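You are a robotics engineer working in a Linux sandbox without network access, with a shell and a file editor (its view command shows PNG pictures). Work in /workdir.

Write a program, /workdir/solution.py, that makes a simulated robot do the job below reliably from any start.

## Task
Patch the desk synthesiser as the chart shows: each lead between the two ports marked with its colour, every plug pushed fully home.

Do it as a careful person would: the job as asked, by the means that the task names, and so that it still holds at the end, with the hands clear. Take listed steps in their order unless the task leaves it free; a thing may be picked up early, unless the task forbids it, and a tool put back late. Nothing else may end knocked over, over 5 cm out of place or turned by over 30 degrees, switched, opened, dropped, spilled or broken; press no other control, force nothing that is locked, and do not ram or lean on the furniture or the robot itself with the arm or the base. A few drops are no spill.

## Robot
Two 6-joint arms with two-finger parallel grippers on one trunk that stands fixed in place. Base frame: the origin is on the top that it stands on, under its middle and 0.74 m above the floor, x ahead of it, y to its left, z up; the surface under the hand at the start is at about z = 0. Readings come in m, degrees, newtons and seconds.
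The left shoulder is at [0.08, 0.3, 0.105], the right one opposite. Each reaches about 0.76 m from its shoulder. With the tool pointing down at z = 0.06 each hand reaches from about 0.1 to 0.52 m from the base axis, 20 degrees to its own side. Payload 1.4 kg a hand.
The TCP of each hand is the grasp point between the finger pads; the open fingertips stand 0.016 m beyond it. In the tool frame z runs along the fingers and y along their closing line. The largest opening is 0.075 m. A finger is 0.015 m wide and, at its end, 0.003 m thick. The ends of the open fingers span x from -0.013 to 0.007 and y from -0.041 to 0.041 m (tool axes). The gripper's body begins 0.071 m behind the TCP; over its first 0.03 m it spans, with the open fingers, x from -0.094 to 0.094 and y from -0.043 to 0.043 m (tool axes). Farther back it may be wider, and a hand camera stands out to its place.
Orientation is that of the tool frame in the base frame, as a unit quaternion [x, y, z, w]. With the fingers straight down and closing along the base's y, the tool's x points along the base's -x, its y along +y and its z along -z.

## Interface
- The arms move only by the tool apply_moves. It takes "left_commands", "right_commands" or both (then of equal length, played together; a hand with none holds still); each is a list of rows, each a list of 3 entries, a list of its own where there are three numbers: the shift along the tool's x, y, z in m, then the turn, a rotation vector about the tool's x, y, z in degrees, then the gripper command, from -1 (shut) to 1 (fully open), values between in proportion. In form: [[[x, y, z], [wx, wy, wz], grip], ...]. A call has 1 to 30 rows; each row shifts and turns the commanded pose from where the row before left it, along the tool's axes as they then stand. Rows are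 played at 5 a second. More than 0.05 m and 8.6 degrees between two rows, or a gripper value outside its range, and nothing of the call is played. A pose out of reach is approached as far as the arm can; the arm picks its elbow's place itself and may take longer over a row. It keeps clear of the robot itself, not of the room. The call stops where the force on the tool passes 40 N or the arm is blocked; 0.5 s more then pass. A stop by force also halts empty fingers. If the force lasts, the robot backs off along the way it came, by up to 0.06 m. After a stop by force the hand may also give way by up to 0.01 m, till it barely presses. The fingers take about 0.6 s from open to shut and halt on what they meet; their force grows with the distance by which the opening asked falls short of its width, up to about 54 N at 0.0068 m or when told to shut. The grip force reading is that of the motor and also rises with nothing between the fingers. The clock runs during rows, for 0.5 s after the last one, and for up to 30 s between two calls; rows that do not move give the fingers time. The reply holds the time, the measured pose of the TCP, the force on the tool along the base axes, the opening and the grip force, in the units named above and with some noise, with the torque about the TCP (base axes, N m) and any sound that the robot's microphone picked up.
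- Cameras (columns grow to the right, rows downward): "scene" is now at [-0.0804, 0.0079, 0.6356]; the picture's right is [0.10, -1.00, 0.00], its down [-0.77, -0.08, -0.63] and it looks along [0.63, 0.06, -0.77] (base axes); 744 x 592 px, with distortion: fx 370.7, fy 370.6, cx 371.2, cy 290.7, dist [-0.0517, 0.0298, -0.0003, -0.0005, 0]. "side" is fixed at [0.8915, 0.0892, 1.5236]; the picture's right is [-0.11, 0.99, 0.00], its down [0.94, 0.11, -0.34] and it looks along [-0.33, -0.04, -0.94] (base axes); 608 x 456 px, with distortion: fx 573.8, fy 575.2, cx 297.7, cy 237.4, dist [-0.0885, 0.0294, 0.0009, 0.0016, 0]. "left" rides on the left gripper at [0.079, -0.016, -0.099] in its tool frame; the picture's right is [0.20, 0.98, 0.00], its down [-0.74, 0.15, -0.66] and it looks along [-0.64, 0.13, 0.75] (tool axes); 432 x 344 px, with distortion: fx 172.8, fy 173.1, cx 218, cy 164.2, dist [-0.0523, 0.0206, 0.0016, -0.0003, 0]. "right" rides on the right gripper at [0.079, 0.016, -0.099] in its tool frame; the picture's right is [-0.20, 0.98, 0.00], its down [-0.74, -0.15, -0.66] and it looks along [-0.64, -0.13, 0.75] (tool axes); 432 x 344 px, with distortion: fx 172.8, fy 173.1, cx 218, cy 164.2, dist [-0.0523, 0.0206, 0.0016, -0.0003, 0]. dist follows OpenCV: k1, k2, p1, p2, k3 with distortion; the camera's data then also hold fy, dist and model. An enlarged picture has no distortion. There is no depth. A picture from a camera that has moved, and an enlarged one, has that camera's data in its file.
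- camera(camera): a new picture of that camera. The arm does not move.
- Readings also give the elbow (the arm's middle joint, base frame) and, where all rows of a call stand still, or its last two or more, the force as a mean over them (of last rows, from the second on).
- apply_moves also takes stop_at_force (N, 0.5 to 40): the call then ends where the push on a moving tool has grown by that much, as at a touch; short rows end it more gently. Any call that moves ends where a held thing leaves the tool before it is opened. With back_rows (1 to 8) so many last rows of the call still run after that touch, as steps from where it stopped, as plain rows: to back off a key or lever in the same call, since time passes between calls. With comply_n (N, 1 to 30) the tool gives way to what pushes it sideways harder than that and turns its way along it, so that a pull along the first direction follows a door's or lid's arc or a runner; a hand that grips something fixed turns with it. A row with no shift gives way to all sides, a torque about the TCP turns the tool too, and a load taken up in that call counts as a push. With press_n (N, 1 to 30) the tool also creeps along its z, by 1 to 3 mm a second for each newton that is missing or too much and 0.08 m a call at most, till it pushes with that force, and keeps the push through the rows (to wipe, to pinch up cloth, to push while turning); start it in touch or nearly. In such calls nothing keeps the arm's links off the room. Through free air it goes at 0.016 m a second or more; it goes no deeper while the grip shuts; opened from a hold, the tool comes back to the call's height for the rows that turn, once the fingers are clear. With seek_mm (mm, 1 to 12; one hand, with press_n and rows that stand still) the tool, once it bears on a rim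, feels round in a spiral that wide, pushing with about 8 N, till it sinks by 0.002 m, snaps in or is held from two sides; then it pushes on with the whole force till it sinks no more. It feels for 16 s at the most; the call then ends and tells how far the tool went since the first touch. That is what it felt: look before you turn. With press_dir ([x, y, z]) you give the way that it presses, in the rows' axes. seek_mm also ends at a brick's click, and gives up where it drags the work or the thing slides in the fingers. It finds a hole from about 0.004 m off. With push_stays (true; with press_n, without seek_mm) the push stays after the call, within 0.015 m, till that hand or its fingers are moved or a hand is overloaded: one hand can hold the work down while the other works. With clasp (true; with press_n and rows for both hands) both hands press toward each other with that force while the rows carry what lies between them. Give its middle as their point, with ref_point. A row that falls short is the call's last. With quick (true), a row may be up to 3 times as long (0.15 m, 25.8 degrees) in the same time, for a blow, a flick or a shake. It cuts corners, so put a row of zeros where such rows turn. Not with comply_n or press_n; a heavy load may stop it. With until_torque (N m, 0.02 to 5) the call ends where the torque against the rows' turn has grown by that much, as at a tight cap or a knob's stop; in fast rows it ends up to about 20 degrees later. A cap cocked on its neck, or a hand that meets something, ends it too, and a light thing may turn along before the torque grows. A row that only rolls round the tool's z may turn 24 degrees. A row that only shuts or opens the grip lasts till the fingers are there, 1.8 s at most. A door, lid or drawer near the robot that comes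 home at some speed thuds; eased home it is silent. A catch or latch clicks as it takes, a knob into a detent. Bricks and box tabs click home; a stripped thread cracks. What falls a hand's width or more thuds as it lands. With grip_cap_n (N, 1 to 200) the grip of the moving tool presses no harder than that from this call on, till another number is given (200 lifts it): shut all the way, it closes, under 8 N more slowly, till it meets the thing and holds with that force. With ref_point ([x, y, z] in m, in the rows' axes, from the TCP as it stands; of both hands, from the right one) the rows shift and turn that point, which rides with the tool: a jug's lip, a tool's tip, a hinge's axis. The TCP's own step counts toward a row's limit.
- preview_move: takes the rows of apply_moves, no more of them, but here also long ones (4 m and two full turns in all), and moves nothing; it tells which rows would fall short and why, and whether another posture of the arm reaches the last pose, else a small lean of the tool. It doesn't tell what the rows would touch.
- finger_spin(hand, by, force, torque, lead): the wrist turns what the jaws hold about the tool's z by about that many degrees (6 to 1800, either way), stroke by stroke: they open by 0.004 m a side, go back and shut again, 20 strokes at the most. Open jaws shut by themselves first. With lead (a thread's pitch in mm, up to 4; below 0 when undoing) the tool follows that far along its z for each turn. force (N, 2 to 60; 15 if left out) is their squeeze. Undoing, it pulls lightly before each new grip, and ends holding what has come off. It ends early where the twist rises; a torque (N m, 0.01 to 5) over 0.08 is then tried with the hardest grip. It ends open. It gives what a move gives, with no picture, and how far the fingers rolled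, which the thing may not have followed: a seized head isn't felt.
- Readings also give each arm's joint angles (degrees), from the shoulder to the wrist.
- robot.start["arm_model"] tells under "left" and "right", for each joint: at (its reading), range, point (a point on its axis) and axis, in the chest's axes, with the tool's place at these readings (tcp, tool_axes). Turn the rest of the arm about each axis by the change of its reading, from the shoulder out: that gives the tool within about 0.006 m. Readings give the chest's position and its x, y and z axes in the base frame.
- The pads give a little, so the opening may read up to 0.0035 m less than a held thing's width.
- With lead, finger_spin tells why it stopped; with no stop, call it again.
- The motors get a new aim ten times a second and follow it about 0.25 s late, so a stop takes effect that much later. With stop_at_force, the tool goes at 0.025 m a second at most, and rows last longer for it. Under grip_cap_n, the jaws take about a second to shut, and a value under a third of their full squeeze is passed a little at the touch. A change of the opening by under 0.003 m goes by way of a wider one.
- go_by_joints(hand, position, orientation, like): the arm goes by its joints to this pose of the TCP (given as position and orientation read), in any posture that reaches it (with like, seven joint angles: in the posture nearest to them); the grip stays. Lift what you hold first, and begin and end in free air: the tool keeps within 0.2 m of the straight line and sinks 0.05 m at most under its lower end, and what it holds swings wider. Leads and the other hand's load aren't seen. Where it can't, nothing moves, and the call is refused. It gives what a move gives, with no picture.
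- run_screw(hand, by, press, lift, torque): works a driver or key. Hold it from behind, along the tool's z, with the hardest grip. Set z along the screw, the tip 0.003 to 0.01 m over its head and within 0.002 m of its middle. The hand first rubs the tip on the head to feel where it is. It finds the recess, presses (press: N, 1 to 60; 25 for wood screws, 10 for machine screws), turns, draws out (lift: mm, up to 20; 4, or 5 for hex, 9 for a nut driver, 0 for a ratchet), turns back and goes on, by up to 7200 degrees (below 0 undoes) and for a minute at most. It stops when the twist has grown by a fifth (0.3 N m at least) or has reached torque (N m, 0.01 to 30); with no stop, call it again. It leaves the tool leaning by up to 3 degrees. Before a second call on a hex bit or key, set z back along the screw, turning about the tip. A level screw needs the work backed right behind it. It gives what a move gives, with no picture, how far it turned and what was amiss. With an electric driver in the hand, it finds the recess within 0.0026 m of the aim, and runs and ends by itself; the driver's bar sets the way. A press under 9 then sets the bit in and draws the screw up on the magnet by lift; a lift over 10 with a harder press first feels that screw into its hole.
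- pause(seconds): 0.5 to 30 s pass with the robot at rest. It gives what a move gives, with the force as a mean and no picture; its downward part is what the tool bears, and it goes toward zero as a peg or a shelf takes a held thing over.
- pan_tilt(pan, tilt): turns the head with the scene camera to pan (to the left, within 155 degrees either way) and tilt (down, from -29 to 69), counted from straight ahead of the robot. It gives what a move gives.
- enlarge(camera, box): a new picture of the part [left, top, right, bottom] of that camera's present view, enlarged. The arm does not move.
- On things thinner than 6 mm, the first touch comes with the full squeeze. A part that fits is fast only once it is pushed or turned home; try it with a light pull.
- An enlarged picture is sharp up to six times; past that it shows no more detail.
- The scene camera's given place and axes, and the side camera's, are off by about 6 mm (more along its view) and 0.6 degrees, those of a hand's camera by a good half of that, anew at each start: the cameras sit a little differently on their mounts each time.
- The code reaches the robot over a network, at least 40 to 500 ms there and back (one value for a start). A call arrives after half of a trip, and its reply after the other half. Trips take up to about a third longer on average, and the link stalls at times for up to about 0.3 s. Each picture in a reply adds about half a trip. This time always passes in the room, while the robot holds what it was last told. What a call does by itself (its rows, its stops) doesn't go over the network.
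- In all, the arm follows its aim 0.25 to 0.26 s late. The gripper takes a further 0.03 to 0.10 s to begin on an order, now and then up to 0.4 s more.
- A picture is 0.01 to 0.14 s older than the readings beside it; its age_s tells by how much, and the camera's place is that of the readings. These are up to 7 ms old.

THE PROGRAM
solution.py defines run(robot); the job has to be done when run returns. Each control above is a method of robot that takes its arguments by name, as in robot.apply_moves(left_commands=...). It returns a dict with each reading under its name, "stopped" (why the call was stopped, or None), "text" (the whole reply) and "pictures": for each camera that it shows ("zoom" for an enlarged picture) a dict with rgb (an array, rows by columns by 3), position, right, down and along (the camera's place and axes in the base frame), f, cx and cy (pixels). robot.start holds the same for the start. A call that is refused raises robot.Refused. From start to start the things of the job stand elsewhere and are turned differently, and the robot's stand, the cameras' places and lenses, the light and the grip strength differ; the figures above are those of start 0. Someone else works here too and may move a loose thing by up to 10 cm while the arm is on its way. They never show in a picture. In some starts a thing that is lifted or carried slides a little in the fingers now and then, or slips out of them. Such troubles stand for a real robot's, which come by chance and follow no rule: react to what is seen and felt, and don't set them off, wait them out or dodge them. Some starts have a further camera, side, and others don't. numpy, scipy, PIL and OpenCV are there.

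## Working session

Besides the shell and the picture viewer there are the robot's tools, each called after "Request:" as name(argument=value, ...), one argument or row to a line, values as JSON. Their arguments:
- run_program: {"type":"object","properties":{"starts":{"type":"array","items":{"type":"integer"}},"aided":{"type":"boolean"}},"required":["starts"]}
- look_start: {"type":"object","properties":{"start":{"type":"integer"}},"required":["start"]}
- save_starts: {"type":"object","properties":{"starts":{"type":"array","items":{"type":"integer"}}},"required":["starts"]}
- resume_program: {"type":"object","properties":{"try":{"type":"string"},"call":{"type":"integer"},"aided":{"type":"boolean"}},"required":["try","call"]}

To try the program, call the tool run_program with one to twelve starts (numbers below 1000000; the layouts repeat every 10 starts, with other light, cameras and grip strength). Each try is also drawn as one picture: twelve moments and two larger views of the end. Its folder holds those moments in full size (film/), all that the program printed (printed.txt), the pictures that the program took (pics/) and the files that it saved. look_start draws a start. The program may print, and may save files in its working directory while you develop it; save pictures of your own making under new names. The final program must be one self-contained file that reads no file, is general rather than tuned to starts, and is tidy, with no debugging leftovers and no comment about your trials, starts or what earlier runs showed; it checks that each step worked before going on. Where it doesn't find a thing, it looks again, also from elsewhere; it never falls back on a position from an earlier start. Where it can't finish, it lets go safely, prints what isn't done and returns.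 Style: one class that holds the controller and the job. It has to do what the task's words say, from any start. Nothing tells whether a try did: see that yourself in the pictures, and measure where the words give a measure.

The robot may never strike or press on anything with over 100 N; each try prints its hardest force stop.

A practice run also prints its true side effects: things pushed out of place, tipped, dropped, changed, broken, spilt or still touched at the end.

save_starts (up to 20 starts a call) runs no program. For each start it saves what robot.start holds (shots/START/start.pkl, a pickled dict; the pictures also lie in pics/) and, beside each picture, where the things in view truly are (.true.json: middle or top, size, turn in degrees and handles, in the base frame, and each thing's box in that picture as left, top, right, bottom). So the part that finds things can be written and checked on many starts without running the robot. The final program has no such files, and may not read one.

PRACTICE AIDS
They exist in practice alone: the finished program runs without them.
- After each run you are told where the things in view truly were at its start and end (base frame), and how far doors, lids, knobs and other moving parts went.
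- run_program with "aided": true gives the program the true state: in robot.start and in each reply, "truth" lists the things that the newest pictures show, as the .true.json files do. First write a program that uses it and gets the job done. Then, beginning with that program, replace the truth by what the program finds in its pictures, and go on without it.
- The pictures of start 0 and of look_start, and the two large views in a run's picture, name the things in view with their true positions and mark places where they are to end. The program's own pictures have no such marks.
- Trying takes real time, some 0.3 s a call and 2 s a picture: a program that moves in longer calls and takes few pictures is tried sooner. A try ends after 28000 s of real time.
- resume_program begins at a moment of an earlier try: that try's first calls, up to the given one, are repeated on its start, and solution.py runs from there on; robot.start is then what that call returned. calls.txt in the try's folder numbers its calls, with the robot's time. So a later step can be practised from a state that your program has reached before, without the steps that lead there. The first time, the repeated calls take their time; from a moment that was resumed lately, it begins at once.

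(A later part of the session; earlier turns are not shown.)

```bash
cd /workdir && cat src/g_hand.py src/h_job.py
```

```text
    # Handling a plug

    def clench(self, arm, plug, point):
        """Shuts the fingers on the plug, whose point the arm reckons to be at this place."""
        tool = self.tool(arm)
        self.set_fingers(arm, 0)
        if not 0.0105 < self.opening(arm) < 0.015:
            raise Setback(f"the {plug.colour} plug is not between the fingers")
        arm.held = plug
        arm.grasp = SimpleNamespace(point=into(tool, point) * [1, 0, 1], axis=unit(plug.axis @ tool[:3, :3] * [1, 0, 1]))

    def take(self, plug):
        """Looks at a lying or standing plug from close by and grips it; returns the plan for it."""
        drift, arm = 0, None
        for _ in range(4):
            plan = self.plan(plug)
            if np.isinf(plan.cost):
                raise Setback(f"a {plug.colour} plug lies where no hand can take it")
            grasp = self.grasp_pose(plug.point + drift, plug.axis, plan.slant, self.approaches(plug.axis, plan.angle))
            back = Z if plug.port is None else -grasp[:3, 2]
            ready = self.joints_for(plan.arm, shifted(grasp, 0.04 * back))
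            if arm is plan.arm and abs(ready - self.joints(arm)).max() < 12 * DEG:
                break
            arm = plan.arm
            if plug.point[2] < PANEL_Z - 0.005:
                self.reach(arm, ready, 0.027)
            else:
                self.reach(arm, self.joints_near(arm, shifted(grasp, 0.04 * back + 0.11 * Z)), 0.027)
                self.glide(arm, shifted(grasp, 0.04 * back), 0.02)
            views = self.close_views(arm, plug.point)
            if plug.port is None:
                fit = self.refit(views, plug)
                if fit.score < 0.35:
                    raise Setback(f"a {plug.colour} plug is no longer where it was")
                plug.point, plug.axis, drift = fit.point, fit.axis, fit.drift
            else:
                self.register(views[0])
                drift = out_of(self.camera_frame(arm.hand), into(views[0].frame, plug.point)) - plug.point
        else:
            raise Setback(f"a {plug.colour} plug does not show clearly")
        self.glide(arm, shifted(grasp, 0.014 * back))
        self.steer(arm, self.tool(arm), shifted(grasp, 0.007 * back))
        self.settle(arm, grasp, 0.0015, 3)
        self.clench(arm, plug, plug.point + drift)
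        plan.drift = drift
        return plan

    def lift(self, arm):
        """Lifts the held plug off the ground, or draws it out of its port."""
        plug, start = arm.held, self.tool(arm)
        if plug.port is not None:
            depth = PANEL_Z + SHAFT - plug.point[2]
            for force in np.arange(3, 24, 2):
                risen = self.tool(arm)[2, 3] - start[2, 3]
                if risen > depth - 0.002:
                    break
                self.bear(arm, shifted(start, (risen + 0.003) * Z), -force)
            else:
                raise Setback(f"the {plug.colour} plug does not come out of its port")
        plug.port, plug.home = None, False
        self.glide(arm, self.raised(arm, start, 0.05, ALOFT if plug.point[2] > PANEL_Z else 0.05))
        self.sight_held(arm)

    def raised(self, arm, tool, least, most):
        """The tool pose moved up by as much, between least and most, as the held lead allows."""
        tools = shifted(tool, np.linspace(most, least, 12)[:, None] * Z)
        return tools[np.argmax(np.r_[self.span(arm, tools[:-1]) < SPAN, True])]

    def levelled(self, arm, spot, pitch=82 * DEG, droop=10 * DEG):
        """Joint angles that hold the plug about level, its tail turned inward and its cable over a spot."""
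        heading = np.arctan2(*(spot - arm.base)[1::-1]) + arm.side * 5 * DEG
        axes = turn(Z, heading) @ turn(Y, pitch) @ turn(Z, arm.side * (np.sign(self.slant(arm)) * 90 * DEG + droop))
        return self.joints_near(arm, pose(spot + TRAIL * (axes @ arm.grasp.axis) * [1, 1, 0] - axes @ arm.grasp.point, axes))

    def hang(self, arm, spot):
        """Holds the plug up so that its mate hangs at a spot above the panel.

        The hand rolls only while it points down, or the cable would wind round the fingers.
        """
        now, goal = self.joints(arm), self.levelled(arm, spot + DROP * Z)
        if self.tool(arm)[2, 3] < 0.35:
            stoop = np.r_[now[0], np.array([2, 70, 80, 0]) * DEG]
            self.play(arm, [np.r_[stoop, now[5]], np.r_[stoop, goal[5]], np.r_[now[0], goal[1:]]], 0.025)
        if abs(goal - self.joints(arm)).max() > 4 * DEG:
            self.play(arm, [goal], eased=True)
        self.sight_held(arm)

    def hand_over(self, giver, taker, spot):
        """Of two hands that hold a lead, one lets go, so that its plug hangs from the other at the spot."""
        aside = spot + [-0.02, 0.09 * giver.side, 0.1]
        self.play(giver, [self.levelled(giver, aside, 100 * DEG, -20 * DEG)], 0.025)
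        self.play(taker, [self.levelled(taker, spot + DROP * Z)], 0.025)
        self.play(giver, [self.levelled(giver, spot + 0.045 * Z, 108 * DEG, -20 * DEG)], 0.02)
        self.set_fingers(giver, 0.06)
        giver.held = None
        self.glide(giver, shifted(self.tool(giver), [-0.03, 0.08 * giver.side, -0.02]), 0.006)

    def catch(self, arm, plug, spot):
        """Grips the plug that hangs near the spot; the hand lies flatter if it pushes the cable away."""
        def grasp(back):
            return self.grasp_pose(plug.point + back * arm.side * Y, -Z, np.array(slant), -arm.side * Y)

        plug.point, plug.axis, slant = spot, -Z, 54 * DEG
        self.reach(arm, self.joints_near(arm, grasp(0.06)), 0.045)
        self.reading = self.robot.pause(seconds=5)
        for step in range(9):
            views = self.close_views(arm, plug.point, 0.055 if step else 0.085)
            fit = self.spot_hanging(views, plug.colour, plug.point, (0.0015,) if step else (0.0045, 0.0015))
            if fit.score < 0.3:
                raise Setback(f"the hanging {plug.colour} plug does not show")
            plug.point = self.middle(fit) + fit.drift * [1, 0, 1] - BODY / 2 * Z
            across, ahead, up = (self.middle(plug) - out_of(self.tool(arm), PINCH)) * [1, -arm.side, 1]
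            if abs(across) < 0.009 and -0.005 < ahead < 0.002 and abs(up) < 0.004:
                return self.clench(arm, plug, plug.point)
            if step > 1 and ahead > 0.003:
                slant = min(slant + min(ahead / 0.13, 4 * DEG), 63 * DEG)
            goal = grasp(-0.002 if step else 0.025)
            if step < 2:
                self.glide(arm, goal, 0.007)
            self.settle(arm, goal, 0.001, min(step, 2))
            if step > 1:
                self.reading = self.robot.pause(seconds=2)
        raise Setback(f"the hanging {plug.colour} plug does not keep still")

    def hover(self, arm, tip):
        """Holds the plug upright over a place, above the finished leads, from the hand's own side."""
        headings = -arm.side * np.arange(30, 121, 10) * DEG
        tools = self.upright(arm, np.append(tip[:2], PANEL_Z + ALOFT), headings)
        joints = self.joints_near(arm, tools)
        cost = (5 * norm(joints - self.joints_for(arm, tools)) + ramp(joints[:, 2], 40 * DEG, 8 * DEG)
                + 500 * self.brush(arm, joints) + np.cos(headings) ** 2)
        self.play(arm, [joints[cost.argmin()]], 0.025)

    def sight_held(self, arm, hole=None):
        """Measures how the plug sits in the fingers; near a hole, also the tool's error there."""
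        tool, grasp, slack = self.tool(arm), arm.grasp, 0.0005
        if hole is None:
            views = [self.look(arm.hand, out_of(tool, grasp.point), 0.05)]
        else:
            views = self.close_views(arm, hole + 0.015 * Z, 0.06)
            if self.register(views[0]) < 4:
                slack = 0.002
        fix = views[0].frame @ np.linalg.inv(self.camera_frame(arm.hand))
        tool = fix @ tool

        def place(tries):
            axes = turn(Y, tries[:, 3]) @ grasp.axis
            return out_of(tool, self.middle(grasp) + tries[:, :3] + axes * BODY / 2), axes @ tool[:3, :3].T

        across = tool[:3, 1]
        ties = [(station, across, across @ tool[:3, 3], 2 * slack) for station in (0, -BODY)]
        start = self.scatter_fit(views, arm.held.colour, place, np.array([0.002, 0.0007, 0.002, 0.06]))
        fit = self.edge_fit(views, arm.held.colour, *start, ties, slack=slack)
        if fit.score < 0.3:
            raise Setback(f"the {arm.held.colour} plug does not show in the fingers")
        arm.grasp = SimpleNamespace(point=into(tool, fit.point + fit.drift), axis=fit.axis @ tool[:3, :3])
        return shifted(fix, -fit.drift)

    def tip(self, arm):
        return out_of(self.tool(arm), arm.grasp.point + SHAFT * arm.grasp.axis)

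    def enter(self, arm, port):
        """Steers the held plug's tip into the port; returns the hole as the arm reckons it."""
        plug = arm.held
        cost = self.entry_cost(arm, self.upright(arm, self.hole(port) - 0.009 * Z, HEADINGS), plug, port)
        if np.isinf(cost.min()):
            raise Setback(f"the {plug.colour} plug sits too askew in the fingers")
        heading = HEADINGS[cost.argmin()]
        self.travel(arm, self.joints_near(arm, self.raised(arm, self.upright(arm, self.hole(port), heading), 0.036, ALOFT)))
        with contextlib.suppress(Setback):
            self.track_panel()
        hole = self.hole(port)
        for _ in range(4):
            self.glide(arm, self.upright(arm, hole + 0.019 * Z, heading))
            for height in (0.009, 0.005):
                hole = into(self.sight_held(arm, self.hole(port)), self.hole(port))
                self.settle(arm, self.upright(arm, hole + height * Z, heading), 0.0015, 2)
            for height in (0.004, 0.003, 0.002, 0.002):
                if norm((self.tip(arm) - hole)[:2]) > 0.0008:
                    self.steer(arm, self.tool(arm), self.upright(arm, hole + height * Z, heading))
            for depth in (0.001, 0.005, 0.008, 0.008):
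                if hole[2] - self.tip(arm)[2] < 0.005:
                    self.steer(arm, self.tool(arm), self.upright(arm, hole - depth * Z, heading))
            hole = into(self.sight_held(arm, self.hole(port)), self.hole(port))
            miss = self.tip(arm) - hole
            if miss[2] < -0.003 and norm(miss[:2]) < 0.002:
                plug.port, plug.point, plug.axis = port, self.hole(port) + (SHAFT + miss[2]) * Z, -Z
                return hole
            self.glide(arm, self.upright(arm, hole + 0.035 * Z, heading))
        raise Setback(f"the {plug.colour} plug does not go into its port")

    def bear(self, arm, goal, force):
        """Aims the soft joints so far past a pose that the plug presses down there with a force."""
        joints = self.joints_for(arm, goal)
        tool, points, axes = self.chain(arm, joints + arm.errors[:6])
        torques = dot(np.cross(out_of(tool, arm.grasp.point) - points, -force * Z), axes)
        self.play(arm, [np.clip(joints + torques / STIFFNESS, JOINT_LOW, JOINT_HIGH + 2 * DEG)], 0.005, 2 * DEG)

    def push(self, arm, hole, deepest):
        """Pushes the entered plug on, to that depth or as far as the hand has room, or till it snaps home."""
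        plug, depths = arm.held, np.linspace(0.008, deepest, 12)
        heading = np.arctan2(-self.tool(arm)[0, 1], self.tool(arm)[1, 1])
        joints = self.joints_for(arm, self.upright(arm, hole - depths[:, None] * Z, heading))
        deepest = depths[np.argmax(np.r_[self.clearance(arm, joints, 0.014, plug, working=True)[1:] < 0.004, True])]
        for force in (1, 2, 3.5, 5, 7, 9, 11, 13, 15, 17, 19, 22):
            depth = hole[2] - self.tip(arm)[2]
            if plug.home or depth + 0.004 > deepest < SHAFT:
                break
            self.bear(arm, self.upright(arm, hole - min(depth + 0.002, deepest) * Z, heading), force)
            plug.home = "snap" in self.reading["text"]
        plug.point = self.hole(plug.port) + (0 if plug.home else max(SHAFT - depth, 0)) * Z
        self.bear(arm, self.tool(arm), 0)

    def seat(self, arm, hole):
        """Pushes the entered plug home, with a steeper hold if the hand lacks room."""
        plug = arm.held
        self.push(arm, hole, SHAFT)
        if plug.home:
            return
        point, side = out_of(self.tool(arm), arm.grasp.point), np.sign(arm.grasp.axis[0])
        slants, skews = grid(np.arange(15, 45, 5) * DEG, np.arange(-30, 31, 5) * DEG).reshape(-1, 2).T
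        approaches = turn(Z, skews) @ unit(self.tool(arm)[:3, 2] * [1, 1, 0])
        tools = self.grasp_pose(hole + 0.002 * Z, -Z, side * slants, approaches)
        goal = shifted(tools[np.argmin(self.awkwardness(arm, tools, plug) + 2 * abs(skews) - slants)], (point - hole) * Z)
        self.set_fingers(arm, 0.022)
        arm.held = None
        self.glide(arm, shifted(goal, 0.004 * Z))
        self.settle(arm, goal, 0.0015, 3)
        self.clench(arm, plug, point)
        self.push(arm, hole, SHAFT)

    def set_down(self, arm):
        """Lowers the held plug as far to the hand's own side as its lead allows, and lets it go."""
        sideways, down = grid(np.arange(0, 0.3, 0.02), np.arange(0, 0.6, 0.01)).reshape(-1, 2).T
        tools = shifted(self.tool(arm), np.c_[0 * down, arm.side * sideways, -down])
        joints = self.joints_near(arm, tools)
        able = (self.span(arm, tools) < SPAN) & (self.clearance(arm, joints, 0.03, arm.held) > 0.004)
        cost = tools[:, 2, 3] + 0.2 * abs(tools[:, 1, 3] - self.synth[1, 3] - 0.28 * arm.side)
        if able.any():
            self.travel(arm, joints[able][cost[able].argmin()])
        arm.held.point = None
        self.leave(arm)

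    def let_go(self, arm):
        """Opens the fingers and draws them up and back, off the plug and its cable."""
        self.set_fingers(arm, 0.024)
        arm.held = None
        tool = self.tool(arm)
        self.glide(arm, shifted(tool, 0.03 * Z - 0.015 * tool[:3, 2]))
        self.glide(arm, shifted(tool, 0.14 * Z - 0.04 * tool[:3, 2]), 0.02)

    # The job

    def port_for(self, arm):
        """The port that this hand, as it holds its plug, does best to put it in."""
        def cost(port):
            return onward[port] + self.entry_cost(arm, self.upright(arm, self.hole(port) - 0.009 * Z, HEADINGS), arm.held, port).min()

        onward = self.next_ports(arm.held)
        return min(onward, key=cost)

    def pick(self, colour):
        """Takes up the plug of the lead that is next in turn; a standing one is the easiest to take."""
        self.track_panel()
        ends = [plug for plug in self.plugs if plug.colour == colour]
        choices = [plug for plug in ends if plug.port is not None and (plug.mate.port is None or not plug.home)]
        if not choices:
            self.survey(colour)
            choices = [plug for plug in ends if plug.point is not None]
        if not choices:
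            raise Setback(f"the {colour} lead was not found")
        plug = min(choices, key=lambda plug: self.plan(plug).cost)
        plan = self.take(plug)
        if plug.mate.port is not None and plug.port == plug.goal:
            self.seat(plan.arm, self.hole(plug.goal) + plan.drift)
            self.leave(plan.arm)
        else:
            self.lift(plan.arm)

    def meeting_spot(self):
        return np.array([0.4, np.clip(self.synth[1, 3] - 0.01, -0.03, 0.03), PANEL_Z + ALOFT + 0.045])

    def share(self, arm):
        """Lets the mate of the held plug hang, for the other hand to take it."""
        self.hang(arm, self.meeting_spot())
        self.catch(self.other(arm), arm.held.mate, self.meeting_spot())
        self.sight_held(self.other(arm))
        self.arms["right"].held.goal, self.arms["left"].held.goal = sorted(self.wanted[arm.held.colour])

    def line_up(self):
        """Brings both held plugs upright side by side, one of them over its port; returns that one's arm."""
        lower, upper = sorted(self.arms.values(), key=lambda arm: self.tip(arm)[2])
        self.hover(upper, self.tip(lower) + 0.11 * upper.side * Y)
        shifts = {hand: self.hole(self.port_for(arm)) - self.tip(arm) for hand, arm in self.arms.items()}
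        first = min(shifts, key=lambda hand: abs(shifts[hand][1]))
        for arm in sorted(self.arms.values(), key=lambda arm: -arm.side * shifts[first][1]):
            self.hover(arm, self.tip(arm) + shifts[first])
        return self.arms[first]

    def insert(self, arm):
        """Puts the held plug home in its port, or part of the way into another one to wait there."""
        self.sight_held(arm)
        port = self.port_for(arm)
        hole = self.enter(arm, port)
        if port == arm.held.goal:
            self.seat(arm, hole)
        else:
            self.push(arm, hole, 0.02)
        self.leave(arm)

    def leave(self, arm):
        """Lets go of the plug, draws the arm back and checks how a plugged-in plug stands."""
        plug = arm.held
        self.let_go(arm)
        self.rest(arm)
        if plug.port is not None:
            height, score = self.gauge(plug)
            if not plug.home:
                plug.point = self.hole(plug.port) + height * Z

    def advance(self, colour):
        """Does the next step with the lead, whichever that is for what the hands hold."""
        holding = [arm for arm in self.arms.values() if arm.held]
        if not holding:
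            self.pick(colour)
        elif len(holding) == 2:
            askew = [arm for arm in holding if not 0 < self.slant(arm) < 64 * DEG]
            if askew:
                self.hand_over(askew[0], self.other(askew[0]), self.meeting_spot())
            else:
                self.insert(self.line_up())
        elif holding[0].held.mate.port is None:
            self.share(holding[0])
        else:
            self.insert(holding[0])

    def recover(self):
        """Notes which hands have lost their plug or need it no more, and draws these back."""
        for arm in self.arms.values():
            if arm.held and self.opening(arm) < 0.008:
                arm.held.point, arm.held.port, arm.held = None, None, None
            if not arm.held or arm.held.port is not None:
                if arm.grip < -0.95:
                    self.let_go(arm)
                self.rest(arm)

    def patch(self, order):
        for colour in order:
            for _ in range(12):
                if all(plug.home for plug in self.plugs if plug.colour == colour):
                    break
                try:
                    self.advance(colour)
                except Setback as setback:
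                    self.note(setback)
                    self.recover()

    def note(self, setback):
        print(setback)
```

```bash
cd /workdir && cat dev.py x1.py x5.py mk.sh off.py ed.py lg.py part.sh show.py sn.py; ls runs | tail -20
```

```text
import pickle as _pk, time as _time, os as _os, traceback as _tb
np.set_printoptions(precision=4,suppress=True,linewidth=250)
_log=open('log.txt','w'); _t0=_time.time()
def log(*a):
    _log.write(' '.join(str(x) for x in a)+'\n'); _log.flush()
class _Spy:
    def __init__(s,r): s.r=r; s.start=r.start; s.Refused=r.Refused; s.n=0; s.truth=None
    def __getattr__(s,k):
        def f(**kw):
            out=getattr(s.r,k)(**kw); s.n+=1
            if out.get('truth'): s.truth=out['truth']
            if k=='apply_moves':
                extra=[l for l in out['text'].split('\n') if l.strip() and not l.startswith(('left_','right_','chest','head','time','stops so far')) and 'allow a turn' not in l]
                if extra: log('      TEXT',s.n,extra)
            return out
        return f
def _truth(self,colour,near=None):
    t=[x for x in self.robot.truth or [] if x['name']==colour+' patch plug']
    if near is not None: t=sorted(t,key=lambda x:norm(np.array(x['centre'])-near))[:1]
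    return [(list(map(float,x['centre'])),x.get('tilt')) for x in t]
def _wrap(name,after=None,before=None):
    f=getattr(Patcher,name,None)
    if f is None: return
    def g(self,*a,**k):
        if before: before(self,*a,**k)
        r=f(self,*a,**k)
        if after: after(self,r,*a,**k)
        return r
    setattr(Patcher,name,g)
def _short(x):
    if hasattr(x,'hand'): return x.hand
    if hasattr(x,'mate'): return f'{x.colour}@{x.point} ax {None if x.axis is None else x.axis.round(2)} port {x.port}'
    if isinstance(x,float): return round(x/DEG)
    return x
def _stamp(self): return '[#%d t%.0f r%.0f]'%(self.robot.n,self.reading['time'],_time.time()-_t0)
for _n in ('calibrate','study_chart','enter','seat','push','survey','hand_over','set_down','let_go','take','advance','hang','catch','hover','line_up','insert'):
    _wrap(_n,before=lambda self,*a,_n=_n,**k: log(_stamp(self),_n,*map(_short,a)))
def _looked(self,v,*a): v.n=self.robot.n; v.sig=int((v.rgb*255).round().astype(int).sum())
_wrap('look',_looked)
_wrap('register',lambda self,r,v,*a: log('      reg',v.n,r,(1000*((v.frame-v.f0)@[0,0,.125,1])[:3]).round(1)),lambda self,v,*a: setattr(v,'f0',v.frame))
_wrap('read_chart',lambda self,r,v: (log('chart',v.n,r,self.wanted,None if self.chart is None else (self.chart[:3,3],self.chart[0,1]/DEG)),_dump(self,'chart',[v],None)))
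_os.makedirs('fits',exist_ok=True)
def _state(self): return {k:v for k,v in self.__dict__.items() if k not in('robot','reading','lenses','marks')}
def _dump(self,kind,views,args):
    vs=[SimpleNamespace(**{k:x for k,x in v.__dict__.items() if k not in('rgb','layers')}) for v in views]
    _dump.k=getattr(_dump,'k',0)+1
    _pk.dump((kind,vs,args,self.robot.truth,_state(self)),open('fits/%04d_%s_%d.pkl'%(self.robot.n,kind,_dump.k),'wb'))
def _fit(f): return f'c {f.point-0.004*f.axis} ax {f.axis.round(2)} tilt {np.degrees(np.arccos(-f.axis[2])):.0f} dr {(f.drift*1000).round(1)} sc {f.body:.2f} {f.shaft:.2f}'
_depth=[0]
def _edge(self,f,views,colour,point,axis,ties=(),*a,**k):
    if not _depth[0]:
        log('      fit',[v.n for v in views],_fit(f),_truth(self,colour,f.point)); _dump(self,'fit',views,(colour,point,axis,ties,[f]))
_wrap('edge_fit',_edge)
def _spotted(self,f,view,colour,resting):
    _depth[0]=0; log('      ray',view.n,colour,_fit(f),_truth(self,colour,f.point)); _dump(self,'ray',[view],(colour,resting,[f]))
_wrap('fit_on_ray',_spotted,lambda *a: _depth.__setitem__(0,1))
def _refitted(self,f,views,plug):
    _depth[0]=0; log('      refit',[v.n for v in views],_fit(f),_truth(self,plug.colour,f.point)); _dump(self,'refit',views,(plug,[f]))
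_wrap('refit',_refitted,lambda *a: _depth.__setitem__(0,1))
_wrap('plan',lambda self,r,plug: log('    plan',_short(plug),'goal',plug.goal,'->',r.arm.hand,'slant %.0f angle %.0f cost %.1f'%(r.slant/DEG,r.angle/DEG,r.cost)))
_wrap('gauge',lambda self,r,plug: log('    gauge',self.robot.n,plug.colour,plug.port,plug.home,'h %.1f sc %.2f'%(r[0]*1000,r[1]),_truth(self,plug.colour,plug.point)))
_wrap('bear',lambda self,r,arm,goal,F: log('        bear',self.robot.n,F,'tip',(1000*(self.tip(arm)-PANEL_Z*Z)).round(1),'F',self.reading[arm.hand+'_ft_force']))
_wrap('sight_held',lambda self,r,arm,*a: log('      held',(1000*self.middle(arm.grasp)).round(1),'slant %.1f skew %.1f'%(np.arctan2(arm.grasp.axis[0],arm.grasp.axis[2])/DEG,arm.grasp.axis[1]/DEG),'' if not a else ('miss',(1000*(out_of(r,self.tip(arm))-a[0])).round(1)),'q',(self.joints(arm)/DEG).round()))
def _steered(self,r,arm,now,goal,*a):
    T=self.tool(arm); h=arm.hand
    log('        steer',self.robot.n,(1000*(goal-now)[:3,3]).round(1),'moved',(1000*(T-self._was)[:3,3]).round(1),'lag',((self.solve(arm,arm.command)-self.joints(arm))/DEG).round(1),'F',self.reading[h+'_ft_force'])
_wrap('steer',_steered,lambda self,arm,*a: setattr(self,'_was',self.tool(arm)))
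_wrap('set_fingers',lambda self,r,arm,*a,**k: log('      fingers',self.robot.n,a,self.opening(arm),self.reading[arm.hand+'_grasp_force']))
def save(self,name):
    d=dict(self.__dict__); d.pop('robot'); _pk.dump(d,open(f'state_{name}.pkl','wb')); log(_stamp(self),'SAVED',name)
def restore(robot,path):
    P=Patcher.__new__(Patcher); P.__dict__.update(_pk.load(open(path,'rb'))); P.robot=_Spy(robot)
    return P
Patcher.note=lambda self,s: log(_stamp(self),'SETBACK',s)
def _snap(self,*a):
    _snap.k=getattr(_snap,'k',0)+1; save(self,'%d'%self.robot.n)
_wrap('advance',before=_snap)

_os.makedirs('snaps',exist_ok=True)
def snap(self,tag,at=None,r=0.2):
    v=self.look('scene',self.synth[:3,3]+0.12*Z if at is None else at,r)
    cv2.imwrite('snaps/%04d_%s.jpg'%(self.robot.n,tag),(v.rgb[...,::-1]*255).astype('u1'))
def snapping(*names):
    for n in names: _wrap(n,lambda self,*a,n=n,**k: snap(self,n))
_wrap('travel',lambda self,r,arm,goal: log('        travel',self.robot.n,arm.hand,(goal/DEG).round(),'span %.3f'%self.span(arm,self.tool(arm)),'open',self.opening(arm)))
def _hung(self,f,views,colour,spot,steps):
    _depth[0]=0; arm=self.arms[views[0].camera]
    log('      hanging',[v.n for v in views],_fit(f),_truth(self,colour,f.point),'off',(1000*(self.middle(f)+f.drift*[1,0,1]-out_of(self.tool(arm),PINCH))*[1,-arm.side,1]).round()); _dump(self,'hang',views,(colour,spot,[f]))
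_wrap('spot_hanging',_hung,lambda *a: _depth.__setitem__(0,1))
_fails=[0,2]
def _note(self,s):
    log(_stamp(self),'SETBACK',s); snap(self,'setback'); _fails[0]+=1
    if _fails[0]>=_fails[1]: raise RuntimeError('enough')
Patcher.note=_note
def run(robot):
  try:
    _fails[1]=3
    P=Patcher(_Spy(robot)); P.prepare(); save(P,'prep')
    log('synth',P.synth[:3,3],P.synth[1,0]/DEG)
    snapping('catch','hand_over','line_up','enter','leave')
    P.patch(P.lead_order()[:2])
  except Exception: log(_tb.format_exc())
def run(robot):
  try:
    P=restore(robot,'/workdir/runs/023_start3/state_15.pkl')
    snapping('hang','catch','hover','enter','leave')
    P.patch(['blue'])
  except Exception: log(_tb.format_exc())
#!/bin/bash
cd /workdir; cat src/[a-z]_*.py dev.py $1 > solution.py; python3 -m py_compile solution.py && echo built
"""offline helpers"""
import numpy as np, cv2, pickle, glob, json, time, os, tools
np.set_printoptions(precision=4,suppress=True,linewidth=170)
exec(''.join(open(f).read() for f in sorted(glob.glob('/workdir/src/[a-z]_*.py'))))
class Fake:
    def __init__(s,st): s.start=pickle.load(open(f'/workdir/shots/{st}/start.pkl','rb'))
def mkview(P,cam,p,frame=None,hands=()):
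    return SimpleNamespace(camera=cam,frame=P.camera_pose(p) if frame is None else frame,rgb=p['rgb'].astype('f4')/255,f=p['f'],centre=np.array([p['cx'],p['cy']]),layers={},hands=list(hands))
def draw(P,v,fits,size=300,half=0.05,at=None):
    c=project(v,fits[0].point if at is None else at); r=half*v.f/max(into(v.frame,fits[0].point if at is None else at)[2],.03); k=size/2/r
    M=np.array([[k,0,size/2-k*c[0]],[0,k,size/2-k*c[1]]])
    im=cv2.warpAffine((v.rgb[...,::-1]*255).astype('u1'),M,(size,size),flags=2)
    for f in fits:
        pl,_,_=P.outline(f.point,f.axis,v.frame[:3,3])
        for u,h in zip(project(v,pl),P.hidden(v,pl)):
            cv2.circle(im,tuple(np.clip((M@[*u,1]*16),-1e6,1e6).astype(int)),16,(255,255,0) if h else (255,0,255),-1,16,4)
    if fits and hasattr(fits[0],'body'): cv2.putText(im,'%.2f %.2f'%(fits[0].body,fits[0].shaft),(2,14),0,.5,(0,255,255))
    return im
_pics={}
def picture(run,v):
    if run not in _pics:
        _pics[run]=[(f[:-5]+'.png',json.load(open(f))) for f in sorted(glob.glob(run+'/pics/*zoom.json'))]
    c=[f for f,j in _pics[run] if abs(j['f']-v.f)<.06 and abs(j['cx']-v.centre[0])<.06 and abs(j['cy']-v.centre[1])<.06]
    if len(c)>1 and hasattr(v,'sig'): c=[f for f in c if abs(int(cv2.imread(f).astype(int).sum())-v.sig)<50] or c
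    return cv2.imread(c[-1])[...,::-1].astype('f4')/255
def load(f):
    kind,vs,args,truth,state=pickle.load(open(f,'rb')); P=Patcher.__new__(Patcher); P.__dict__.update(state)
    for v in vs: v.rgb=picture(f.split('/fits/')[0],v); v.layers={}
    return P,kind,vs,args,truth
def state(f):
    P=Patcher.__new__(Patcher); P.__dict__.update(pickle.load(open(f,'rb'))); return P
def put(P,arm,q,opening=None):
    T=P.chain(arm,q)[0]; arm.command=T; P.reading=dict(P.reading)
    P.reading[arm.hand+'_position']=T[:3,3]; P.reading[arm.hand+'_orientation']=Rotation.from_matrix(T[:3,:3]).as_quat()
    if opening is not None: P.reading[arm.hand+'_gripper_width']=opening
import re,glob
def rep(old,new,n=1):
    hits=[f for f in sorted(glob.glob('/workdir/src/[a-z]_*.py')) if old in open(f).read()]
    assert hits,('missing',old[:70])
    assert n==0 or sum(open(f).read().count(old) for f in hits)==n,('count',old[:70])
    for f in hits:
        s=open(f).read(); open(f,'w').write(s.replace(old,new))
def meth(name,new):
    """replace a whole method"""
    for f in sorted(glob.glob('/workdir/src/[a-z]_*.py')):
        s=open(f).read()
        m=re.search(r'(    @staticmethod\n)?    def '+name+r'\(.*?(?=^    (def|@|#) ?|^def |\Z)',s,re.S|re.M)
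        if m and (m.start()==0 or s[m.start()-1]=='\n'):
            open(f,'w').write(s[:m.start()]+(new.strip('\n')+'\n\n' if new.strip() else '')+s[m.end():]); return
    raise Exception('no '+name)
"""one-line story of each try"""
import sys,glob,re
for d in sorted(glob.glob(f'runs/{sys.argv[1]}*'),key=lambda d:int(d.split('start')[-1])):
    out=[]; L=open(d+'/log.txt').read().split('\n'); n=0
    for l in L:
        m=re.match(r'\[#(\d+) t(\d+) r(\d+)\] (\w+) ?(.*)',l)
        if m:
            k=m[4]; last=m
            if k=='take': out.append('\n  #%s T:%s'%(m[1],m[5].split('@')[0]))
            elif k=='enter': out.append('#%s E%s%s'%(m[1],m[5][0],m[5].split()[1]))
            elif k in('catch','hand_over','set_down'): out.append('#%s %s'%(m[1],k))
            elif k=='SETBACK': out.append('#%s !![%s]'%(m[1],m[5]))
        elif 'gauge' in l and 'File' not in l and 'self.' not in l:
            w=l.split(); out.append('(%s h%s %s)'%(w[4][0],w[6],w[8]))
        elif 'TEXT' in l and "['heard: snap']" not in l: out.append('<%s>'%l.strip()[5:110])
        elif 'Error' in l or l.startswith('not done') or l.startswith('all '): out.append(l)
    print(d[5:],'t',last[2],'r',last[3],' '.join(out))
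#!/bin/bash
# part.sh run from to [width]
awk -v a=$2 -v b=$3 '/^\[#/{n=substr($1,3)+0} n>=a && n<b' runs/$1/log.txt | grep -v -E "SAVED|advance" | sed -e 's/  */ /g' -e 's/array//g' -e 's/\[ /[/g' -e 's/ \]/]/g' | cut -c1-${4:-150}
"""show.py cols run:from-to[:step] ..."""
from off import *
import sys
ims=[]; size=int(os.environ.get('S',250))
for a in sys.argv[2:]:
  run,rng,*st=a.split(':'); lo,hi=map(int,rng.split('-'))
  for f in [f for f in sorted(glob.glob(f'runs/{run}/fits/*')) if lo<=int(f.split('/')[-1][:4])<=hi][::int(st[0]) if st else 1]:
    P,kind,vs,args,truth=load(f)
    for fit in args[-1]:
        for v in vs:
            g=SimpleNamespace(**fit.__dict__); g.point=g.point+getattr(g,'drift',0)*(v.camera in HANDS)
            im=draw(P,v,[g],size=size); cv2.putText(im,run.split('start')[1]+':'+f.split('/')[-1][:4],(2,size-5),0,.5,(0,255,255)); ims.append(im)
tools.mont(ims,'tmp/o.png',int(sys.argv[1]))
"""sn.py cols WxH run:key ... (key: substring, or -N for the last N)"""
import sys,glob,tools,cv2
cols,size=sys.argv[1:3]; size=tuple(map(int,size.split('x'))); ims=[]
for a in sys.argv[3:]:
    run,_,keys=a.partition(':')
    for d in sorted(glob.glob(f'runs/{run}' if '_' in run else f'runs/{run}_*')):
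        fs=sorted(glob.glob(d+'/snaps/*'))
        fs=fs[int(keys):] if keys.startswith('-') else [f for f in fs if any(k in f.split('/')[-1] for k in keys.split(','))]
        for f in fs:
            im=cv2.resize(cv2.imread(f)[80:,50:-50],size,interpolation=3); cv2.putText(im,d.split('start')[-1]+':'+f.split('/')[-1][:-4].lstrip('0'),(2,13),0,.45,(0,255,255)); ims.append(im)
tools.mont(ims,'tmp/o.png',int(cols))
020_start3
021_start3
022_start3
023_start3
024_start3
025_start3
026_start11
026_start2
026_start4
026_start5
026_start6
026_start7
026_start8
026_start9
027_start11
027_start2
027_start4
027_start5
027_start7
027_start9
```

```bash
cd /workdir && nproc && free -g | head -2 && df -h . | tail -1 && python3 lg.py 027 | cut -c1-700; for s in 2 7 9 11; do ls runs/027_start$s/fits | grep -c _fit_; done
```

```text
2
               total        used        free      shared  buff/cache   available
Mem:               3           0           3           0           0           3
/dev/vda        252G  5.4G   76G   7% /
027_start2 t 680 r 1139 
  #49 T:blue #64 catch #98 El13 (T h-0.8 0.56) #130 Er3 (F h12.8 0.38) 
  #159 T:blue #176 El10 (T h-0.8 0.46) 
  #252 T:white #269 catch #288 Er7 #325 !![the white plug is not between the fingers] #331 El14 #393 !![the white plug does not go into its port] #395 El14 (T h-0.2 0.53) 
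  #464 T:white #474 !![the white plug is not between the fingers]     if _fails[0]>=_fails[1]: raise RuntimeError('enough') RuntimeError: enough
027_start4 t 393 r 566 
  #47 T:blue #63 catch #91 El13 (T h0.0 0.58) #142 Er10 <188 ['the right upper arm leant on something, up to 37 N', 'hardest press of base, trunk or arm so far: 3> <189 ['the right upper arm leant on something, up to 39 N', 'hardest press of base, trunk or arm so far: 3> <190 ['the right upper arm leant on something, up to 39 N', 'hardest press of base, trunk or arm so far: 3> <191 ['the right upper arm leant on something, up to 39 N', 'hardest press of base, trunk or arm so far: 3> <192 ['the right upper arm leant on something, up to 40 N', 'hardest press of base, trunk or arm so far: 3> <193 ['the right upper arm leant on something, up to 40 N', 'hardest press of base, trunk or arm so far:
027_start5 t 441 r 699 
  #50 T:blue #65 catch #89 El13 (T h-0.8 0.58) #160 Er10 #208 !![the blue plug does not show in the fingers] #210 !![the blue plug does not show in the fingers] #212 Er3 (F h13.8 0.37) 
  #243 T:blue #257 El10 <258 ['stopped in row 15 (left hand): the force on the tool passed its limit at 40 N (the readings are fro> #258 !![the left arm fell short: stopped in row 15 (left hand): the force on the tool passed its limit at 40 N (the readings are from after the stop); the commanded pose is now the measured one]     if _fails[0]>=_fails[1]: raise RuntimeError('enough') RuntimeError: enough
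027_start7 t 723 r 1267 
  #47 T:blue #61 catch #89 El13 (T h-0.5 0.50) #142 Er4 (F h11.8 0.32) 
  #196 T:blue #211 Er10 (T h-0.8 0.41) 
  #271 T:white #284 catch #308 hand_over #315 catch #322 !![the hanging white plug does not show] #325 catch #349 Er7 #429 !![the white plug does not go into its port] #435 Er7 <481 ['the right upper arm leant on something, up to 4 N']> (T h0.5 0.51) #485 El14 (T h-0.5 0.51)
027_start9 t 574 r 933 
  #50 T:blue #65 catch #94 El13 (T h-0.8 0.51) #131 Er3 (F h12.5 0.35) 
  #179 T:blue #195 El10 #253 !![the blue plug does not show in the fingers] #255 El10 (T h-0.2 0.39) 
  #303 T:white #320 !![the white plug does not show in the fingers] #322 !![the white plug does not show in the fingers]     if _fails[0]>=_fails[1]: raise RuntimeError('enough') RuntimeError: enough
027_start11 t 592 r 928 
  #52 T:blue #67 catch #86 Er3 (F h12.2 0.45) #120 El13 (T h-0.8 0.58) 
  #157 T:blue #173 El10 (T h-0.2 0.43) 
  #218 T:white #234 catch #258 Er7 <315 ['the right upper arm leant on something, up to 6 N']> #319 !![the white plug is not between the fingers] #325 El14 (T h-0.2 0.53) 
  #360 T:white #368 !![the white plug is not between the fingers] 
  #374 T:white #382 !![the white plug is not between the fingers]     if _fails[0]>=_fails[1]: raise RuntimeError('enough') RuntimeError: enough
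52
52
33
33
```

```bash
cd /workdir && ./part.sh 027_start7 0 330 190 | grep -v -E "steer|reg |travel|bear" | head -120
```

```text
[#6 t14 r16] calibrate left
[#22 t71 r63] calibrate right
[#38 t127 r118] study_chart
chart 40 True {'red': [5, 6], 'orange': [12, 2], 'yellow': [8, 9], 'green': [1, 3], 'blue': [10, 13], 'white': [7, 14]} (([0.2621, 0.0069, 0.]), np.float64(0.5555710798985098))
synth [0.4476 0.0144 0.055] -0.3227156797197612
[#42 t146 r144] survey blue
 ray 46 blue c [0.5394 0.2258 0.016] ax [-0.01 -1. 0.] tilt 90 dr [0. -0. 0.] sc 0.64 0.51 [([0.542, 0.232, 0.016], 90)]
 ray 47 blue c [0.4917 0.2262 0.016] ax [0. -1. 0.] tilt 90 dr [-0. 0. -0.] sc 0.65 0.63 [([0.494, 0.232, 0.016], 90)]
 plan blue@[0.5394 0.2218 0.016] ax [-0.01 -1. 0.] port None goal None -> left slant 53 angle -12 cost 3.9
 plan blue@[0.4917 0.2222 0.016] ax [0. -1. 0.] port None goal None -> left slant 53 angle -4 cost 2.9
[#47 t146 r152] take blue@[0.4917 0.2222 0.016] ax [0. -1. 0.] port None
 plan blue@[0.4917 0.2222 0.016] ax [0. -1. 0.] port None goal None -> left slant 53 angle -4 cost 2.9
 refit [49, 50] c [0.4916 0.2262 0.016] ax [0.01 -1. -0.] tilt 90 dr [-0.8 0.8 -1.1] sc 0.67 0.61 [([0.494, 0.232, 0.016], 90)]
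 plan blue@[0.4917 0.2222 0.016] ax [0.01 -1. -0.] port None goal None -> left slant 53 angle -4 cost 2.8
 fingers 55 (0,) 0.0122 50.3
 fit [57] c [0.4889 0.2269 0.0573] ax [0.01 -1. -0.02] tilt 89 dr [0.1 0. 0.] sc 0.79 0.69 [([0.492, 0.231, 0.057], 90)]
 held [-0.9 -0.3 12.2] slant 51.6 skew 1.0 q [12. 39. 65. 79. -39. -76.]
[#57 t162 r166] hang left [0.4 0.0044 0.25]
 fit [61] c [0.4643 0.0202 0.5849] ax [0.91 0.35 0.2] tilt 102 dr [-0. 0. 0.1] sc 0.21 0.77 [([0.463, 0.03, 0.585], 102)]
 held [-3.1 0.3 16.3] slant 56.2 skew -0.4 q [-42. 5. 41. 35. 5. 100.]
[#61 t179 r192] catch right blue@[0.5394 0.2218 0.016] ax [-0.01 -1. 0.] port None [0.4 0.0044 0.25]
 hanging [64, 65] c [0.4078 -0.0309 0.2567] ax [0.04 -0.04 -1.] tilt 3 dr [2.7 1.6 1.9] sc 0.46 0.74 [([0.414, -0.022, 0.258], 4)] off [13. 30. 11.]
 hanging [67, 68] c [0.4071 -0.0111 0.2576] ax [0.03 0.03 -1.] tilt 2 dr [-0.1 0.2 0.4] sc 0.35 0.60 [([0.408, 0.0, 0.257], 3)] off [10. 50. 10.]
 hanging [71, 72] c [0.4168 0.0037 0.2583] ax [0.05 0.02 -1.] tilt 3 dr [-1.4 1.8 -1.4] sc 0.57 0.76 [([0.42, 0.007, 0.256], 3)] off [8. 12. -1.]
 hanging [76, 77] c [0.4178 0.011 0.2572] ax [0.05 0.02 -1.] tilt 3 dr [0.4 0.9 1.] sc 0.54 0.77 [([0.422, 0.017, 0.257], 3)] off [1. 4. 4.]
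 hanging [80, 81] c [0.4169 0.0145 0.2591] ax [0.05 0.02 -1.] tilt 3 dr [0.7 1.6 0.4] sc 0.51 0.78 [([0.422, 0.02, 0.258], 3)] off [0. 0. 1.]
 fingers 82 (0,) 0.013 49.8
 fit [84] c [0.4151 0.0183 0.2585] ax [-0.02 -0.02 -1.] tilt 2 dr [-0. -0. 0.] sc 0.39 0.72 [([0.419, 0.02, 0.258], 1)]
 held [-2.8 0.1 14.7] slant 60.9 skew 0.9 q [28. 25. 38. 77. 51. -47.]
[#84 t213 r262] line_up
[#84 t213 r262] hover left [0.4144 0.1276 0.2246]
[#85 t218 r270] hover left [0.4483 0.1304 0.055]
[#86 t219 r273] hover right [0.4481 0.0217 0.0728]
[#88 t220 r276] insert left
 fit [89] c [0.4446 0.1297 0.239] ax [0.01 -0.03 -1.] tilt 2 dr [0. 0. 0.] sc 0.53 0.88 [([0.445, 0.138, 0.239], 3)]
 held [-1.9 0.1 13.8] slant 54.3 skew 0.2 q [-7. 8. 62. 73. -50. 48.]
[#89 t220 r278] enter left 13
 fit [93, 94] c [0.4472 0.1337 0.1086] ax [-0.01 -0.01 -1.] tilt 1 dr [-0. 0.1 0.] sc 0.56 0.79 [([0.45, 0.139, 0.109], 0)]
 held [-0.7 -0. 12.1] slant 53.4 skew -0.3 ('miss', ([-1.3, 3. , 19.6])) q [-7. 11. 88. 52. -51. 55.]
 fit [97, 98] c [0.4485 0.1275 0.1] ax [-0. 0. -1.] tilt 0 dr [0.1 0.1 0.1] sc 0.35 0.76 [([0.451, 0.133, 0.101], 1)]
 held [-0.5 0.2 12.5] slant 53.7 skew -0.8 ('miss', ([0.1, -2.7, 11.])) q [-8. 11. 89. 49. -50. 55.]
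 fit [107, 108] c [0.4504 0.131 0.0883] ax [0.02 -0.01 -1.] tilt 1 dr [-0. -0. -0.] sc 0.52 0.78 [([0.453, 0.137, 0.088], 2)]
 held [-1. -0.1 12.] slant 53.6 skew -0.3 ('miss', ([2.8, 0.2, -0.7])) q [-7. 11. 93. 44. -51. 55.]
 fit [111, 112] c [0.4474 0.132 0.1117] ax [-0. -0.01 -1.] tilt 0 dr [0.1 -0. 0.1] sc 0.70 0.78 [([0.45, 0.137, 0.112], 0)]
 held [-1. -0. 12.] slant 53.1 skew -0.4 ('miss', ([-0.9, 1.3, 22.7])) q [-7. 10. 87. 52. -50. 55.]
 fit [115, 116] c [0.4486 0.1296 0.0979] ax [0.01 -0.01 -1.] tilt 1 dr [0.2 -0. 0.3] sc 0.52 0.78 [([0.451, 0.135, 0.098], 1)]
 held [-0.8 0. 11.9] slant 52.7 skew -0.6 ('miss', ([0.4, -1. , 8.9])) q [-8. 11. 90. 49. -49. 55.]
 fit [124, 125] c [0.4483 0.1292 0.0816] ax [0. 0.03 -1.] tilt 2 dr [-0.1 -0. -0.1] sc 0.54 0.71 [([0.451, 0.135, 0.082], 1)]
 held [-1.1 -0.1 12.4] slant 54.1 skew -0.3 ('miss', ([0.1, -0.1, -7.4])) q [-8. 11. 93. 45. -48. 54.]
[#126 t254 r350] seat left [0.4478 0.1295 0.055]
[#126 t254 r350] push left [0.4478 0.1295 0.055] 2
 TEXT 134 ['heard: snap']
[#135 t268 r370] let_go left
 fingers 136 (0.024,) 0.0236 0.0
 gauge 140 blue 13 True h -0.5 sc 0.50 [([0.451, 0.136, 0.059], 1)]
[#141 t279 r384] insert right
 fit [142] c [0.4477 0.0246 0.2321] ax [-0.01 -0.01 -1.] tilt 1 dr [-0. 0. -0.] sc 0.55 0.75 [([0.452, 0.026, 0.231], 1)]
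 held [-2.9 0.1 14.7] slant 61.3 skew 0.4 q [28. 22. 52. 58. 44. -35.]
[#142 t279 r385] enter right 4
 fit [146, 147] c [0.446 -0.0469 0.1087] ax [-0.01 0.03 -1.] tilt 2 dr [0.2 0. 0.3] sc 0.57 0.71 [([0.45, -0.041, 0.109], 2)]
 held [-1.2 -0.1 11.2] slant 58.7 skew 1.2 ('miss', ([-1.7, -2.4, 19.7])) q [19. 19. 83. 42. 54. -51.]
 fit [150, 151] c [0.446 -0.0426 0.0964] ax [0.01 -0.01 -1.] tilt 1 dr [0.3 -0.1 0.5] sc 0.25 0.71 [([0.45, -0.037, 0.098], 1)]
 held [-0.4 0.2 11.8] slant 58.8 skew 0.8 ('miss', ([-1.1, 0.6, 7.4])) q [20. 20. 83. 41. 51. -52.]
 fit [162, 163] c [0.4501 -0.0431 0.0885] ax [0.01 -0. -1.] tilt 1 dr [-0. 0. 0.] sc 0.41 0.76 [([0.453, -0.038, 0.089], 2)]
 held [-1.3 0.2 11.5] slant 59.2 skew 0.7 ('miss', ([3.2, 0.3, -0.5])) q [20. 21. 84. 38. 52. -52.]
 fit [166, 167] c [0.4478 -0.0436 0.1074] ax [0. -0. -1.] tilt 0 dr [-0. 0.1 0.1] sc 0.56 0.72 [([0.451, -0.038, 0.107], 1)]
 held [-1.3 0.4 11.3] slant 58.8 skew 0.3 ('miss', ([0.6, -0.1, 18.4])) q [19. 20. 81. 43. 52. -51.]
 fit [170, 171] c [0.4464 -0.0442 0.0996] ax [-0.01 0.01 -1.] tilt 1 dr [0.2 0. 0.3] sc 0.50 0.75 [([0.45, -0.038, 0.1], 1)]
 held [-1.1 0.2 10.9] slant 57.9 skew 0.8 ('miss', ([-1.2, -0.3, 10.6])) q [20. 20. 82. 42. 52. -52.]
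 fit [181, 182] c [0.4468 -0.0434 0.0808] ax [0.01 -0.02 -1.] tilt 1 dr [-0.1 0. -0.] sc 0.40 0.73 [([0.45, -0.038, 0.081], 2)]
 held [-1.2 0.2 11.1] slant 58.4 skew 0.8 ('miss', ([-0.3, -0.3, -8.2])) q [20. 21. 85. 39. 51. -52.]
[#183 t311 r440] push right [0.4457 -0.0426 0.0549] 1
[#189 t320 r451] let_go right
 fingers 190 (0.024,) 0.0238 0.0
 gauge 194 blue 4 False h 11.8 sc 0.32 [([0.451, -0.038, 0.072], 1)]
 plan blue@[0.4473 -0.0436 0.0668] ax [-0. -0. -1.] port 4 goal 10 -> right slant 46 angle 0 cost 0.3
[#196 t331 r461] take blue@[0.4473 -0.0436 0.0668] ax [-0. -0. -1.] port 4
 plan blue@[0.4473 -0.0436 0.0668] ax [-0. -0. -1.] port 4 goal 10 -> right slant 46 angle 0 cost 0.3
 plan blue@[0.4473 -0.0436 0.0668] ax [-0. -0. -1.] port 4 goal 10 -> right slant 46 angle 0 cost 0.3
 fingers 204 (0,) 0.0128 50.2
 fit [210] c [0.4467 -0.0428 0.2205] ax [-0.01 -0.01 -1.] tilt 1 dr [0. 0.1 -0.] sc 0.72 0.70 [([0.448, -0.037, 0.221], 1)]
 held [-1.2 0.3 11.6] slant 46.3 skew -0.4 q [42. 21. 47. 74. -28. 29.]
[#210 t351 r486] insert right
 fit [211] c [0.447 -0.0428 0.2204] ax [-0.01 -0.01 -1.] tilt 1 dr [0. 0.1 -0.] sc 0.70 0.70 [([0.448, -0.037, 0.221], 1)]
 held [-1.3 0.2 11.9] slant 46.5 skew -0.3 q [42. 21. 47. 74. -28. 29.]
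[#211 t351 r488] enter right 10
 fit [216, 217] c [0.4496 0.068 0.0962] ax [-0.02 -0.03 -1.] tilt 2 dr [-0. -0.1 0.1] sc 0.32 0.69 [([0.452, 0.073, 0.097], 1)]
 held [0. 0.2 10.3] slant 46.8 skew 0.6 ('miss', ([0.8, -5.5, 7.2])) q [36. 38. 49. 59. 33. -41.]
 fit [220, 221] c [0.4454 0.0757 0.1003] ax [0.01 0.02 -1.] tilt 1 dr [-0. 0.1 0.2] sc 0.43 0.68 [([0.448, 0.081, 0.101], 1)]
 held [-0.3 0.5 9.7] slant 45.2 skew 0.1 ('miss', ([-2.3, 3.9, 11.3])) q [37. 37. 51. 56. 34. -41.]
 fit [229, 230] c [0.4495 0.0797 0.0811] ax [-0.01 -0.06 -1.] tilt 3 dr [0.2 -0. 0.] sc 0.31 0.61 [([0.451, 0.078, 0.084], 0)]
 held [-3.9 -0.5 16.8] slant 48.4 skew 0.3 ('miss', ([1.1, 5.4, -7.9])) q [37. 38. 52. 55. 33. -41.]
 fit [233, 234] c [0.4438 0.0654 0.105] ax [0.01 0.03 -1.] tilt 2 dr [-0.2 0.1 0.] sc 0.53 0.71 [([0.447, 0.071, 0.105], 1)]
 held [-0.1 0.6 9.3] slant 45.1 skew 0.0 ('miss', ([-3.9, -6.1, 16.])) q [36. 35. 54. 55. 35. -41.]
 fit [237, 238] c [0.449 0.0747 0.0997] ax [-0.04 -0.02 -1.] tilt 3 dr [0.5 0.1 0.4] sc 0.35 0.70 [([0.452, 0.08, 0.1], 1)]
 held [-0.3 -0.6 9.4] slant 45.7 skew 2.4 ('miss', ([-0.3, 1.6, 10.7])) q [37. 39. 47. 60. 32. -41.]
 fit [248, 249] c [0.447 0.073 0.0794] ax [0.03 -0.02 -1.] tilt 2 dr [-0.1 0. -0.] sc 0.31 0.65 [([0.45, 0.078, 0.079], 2)]
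 held [-0.2 0.3 9.5] slant 45.8 skew 0.6 ('miss', ([-0. , -0. , -9.6])) q [37. 36. 56. 51. 31. -42.]
[#250 t386 r566] seat right [0.4463 0.0736 0.0574]
[#250 t386 r566] push right [0.4463 0.0736 0.0574] 2
 TEXT 258 ['heard: snap']
[#259 t402 r597] let_go right
 fingers 260 (0.024,) 0.0236 0.0
 gauge 264 blue 10 True h -0.8 sc 0.41 [([0.451, 0.078, 0.059], 1)]
[#266 t414 r614] survey white
 ray 270 white c [0.4299 0.4854 0.007] ax [0.97 -0.24 -0.] tilt 90 dr [-0. -0. -0.] sc 0.65 0.54 [([0.431, 0.491, 0.007], 90)]
 ray 271 white c [0.4414 0.5319 0.007] ax [0.97 -0.24 -0.] tilt 90 dr [-0. -0. -0.] sc 0.66 0.79 [([0.442, 0.538, 0.007], 90)]
 plan white@[0.4338 0.4845 0.007] ax [0.97 -0.24 -0.] port None goal None -> left slant -75 angle 0 cost 8.8
 plan white@[0.4453 0.531 0.007] ax [0.97 -0.24 -0.] port None goal None -> left slant -75 angle 0 cost 8.9
[#271 t414 r621] take white@[0.4338 0.4845 0.007] ax [0.97 -0.24 -0.] port None
 plan white@[0.4338 0.4845 0.007] ax [0.97 -0.24 -0.] port None goal None -> left slant -75 angle 0 cost 8.8
 refit [273, 274] c [0.4297 0.4855 0.007] ax [0.97 -0.24 -0.] tilt 90 dr [0. 2.3 -0.8] sc 0.66 0.74 [([0.431, 0.491, 0.007], 90)]
 plan white@[0.4336 0.4845 0.007] ax [0.97 -0.24 -0.] port None goal None -> left slant -75 angle 0 cost 8.8
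 fingers 278 (0,) 0.0126 50.1
 fit [280] c [0.4292 0.4879 0.0472] ax [0.97 -0.24 -0.03] tilt 88 dr [0. 0.1 0.] sc 0.45 0.69 [([0.428, 0.492, 0.049], 89)]
 held [-3.7 0.2 12.2] slant -74.3 skew 0.1 q [30. 27. 71. 70. -12. 43.]
[#280 t430 r635] hang left [0.4 0.0044 0.25]
 fit [284] c [0.447 0.0447 0.5844] ax [0.72 0.66 0.2] tilt 102 dr [-0. -0. 0.] sc 0.65 0.64 [([0.446, 0.051, 0.584], 102)]
 held [-1.8 -0. 10.2] slant -77.1 skew -0.4 q [-24. 4. 37. 39. -13. -82.]
[#284 t445 r658] catch right white@[0.4453 0.531 0.007] ax [0.97 -0.24 -0.] port None [0.4 0.0044 0.25]
```

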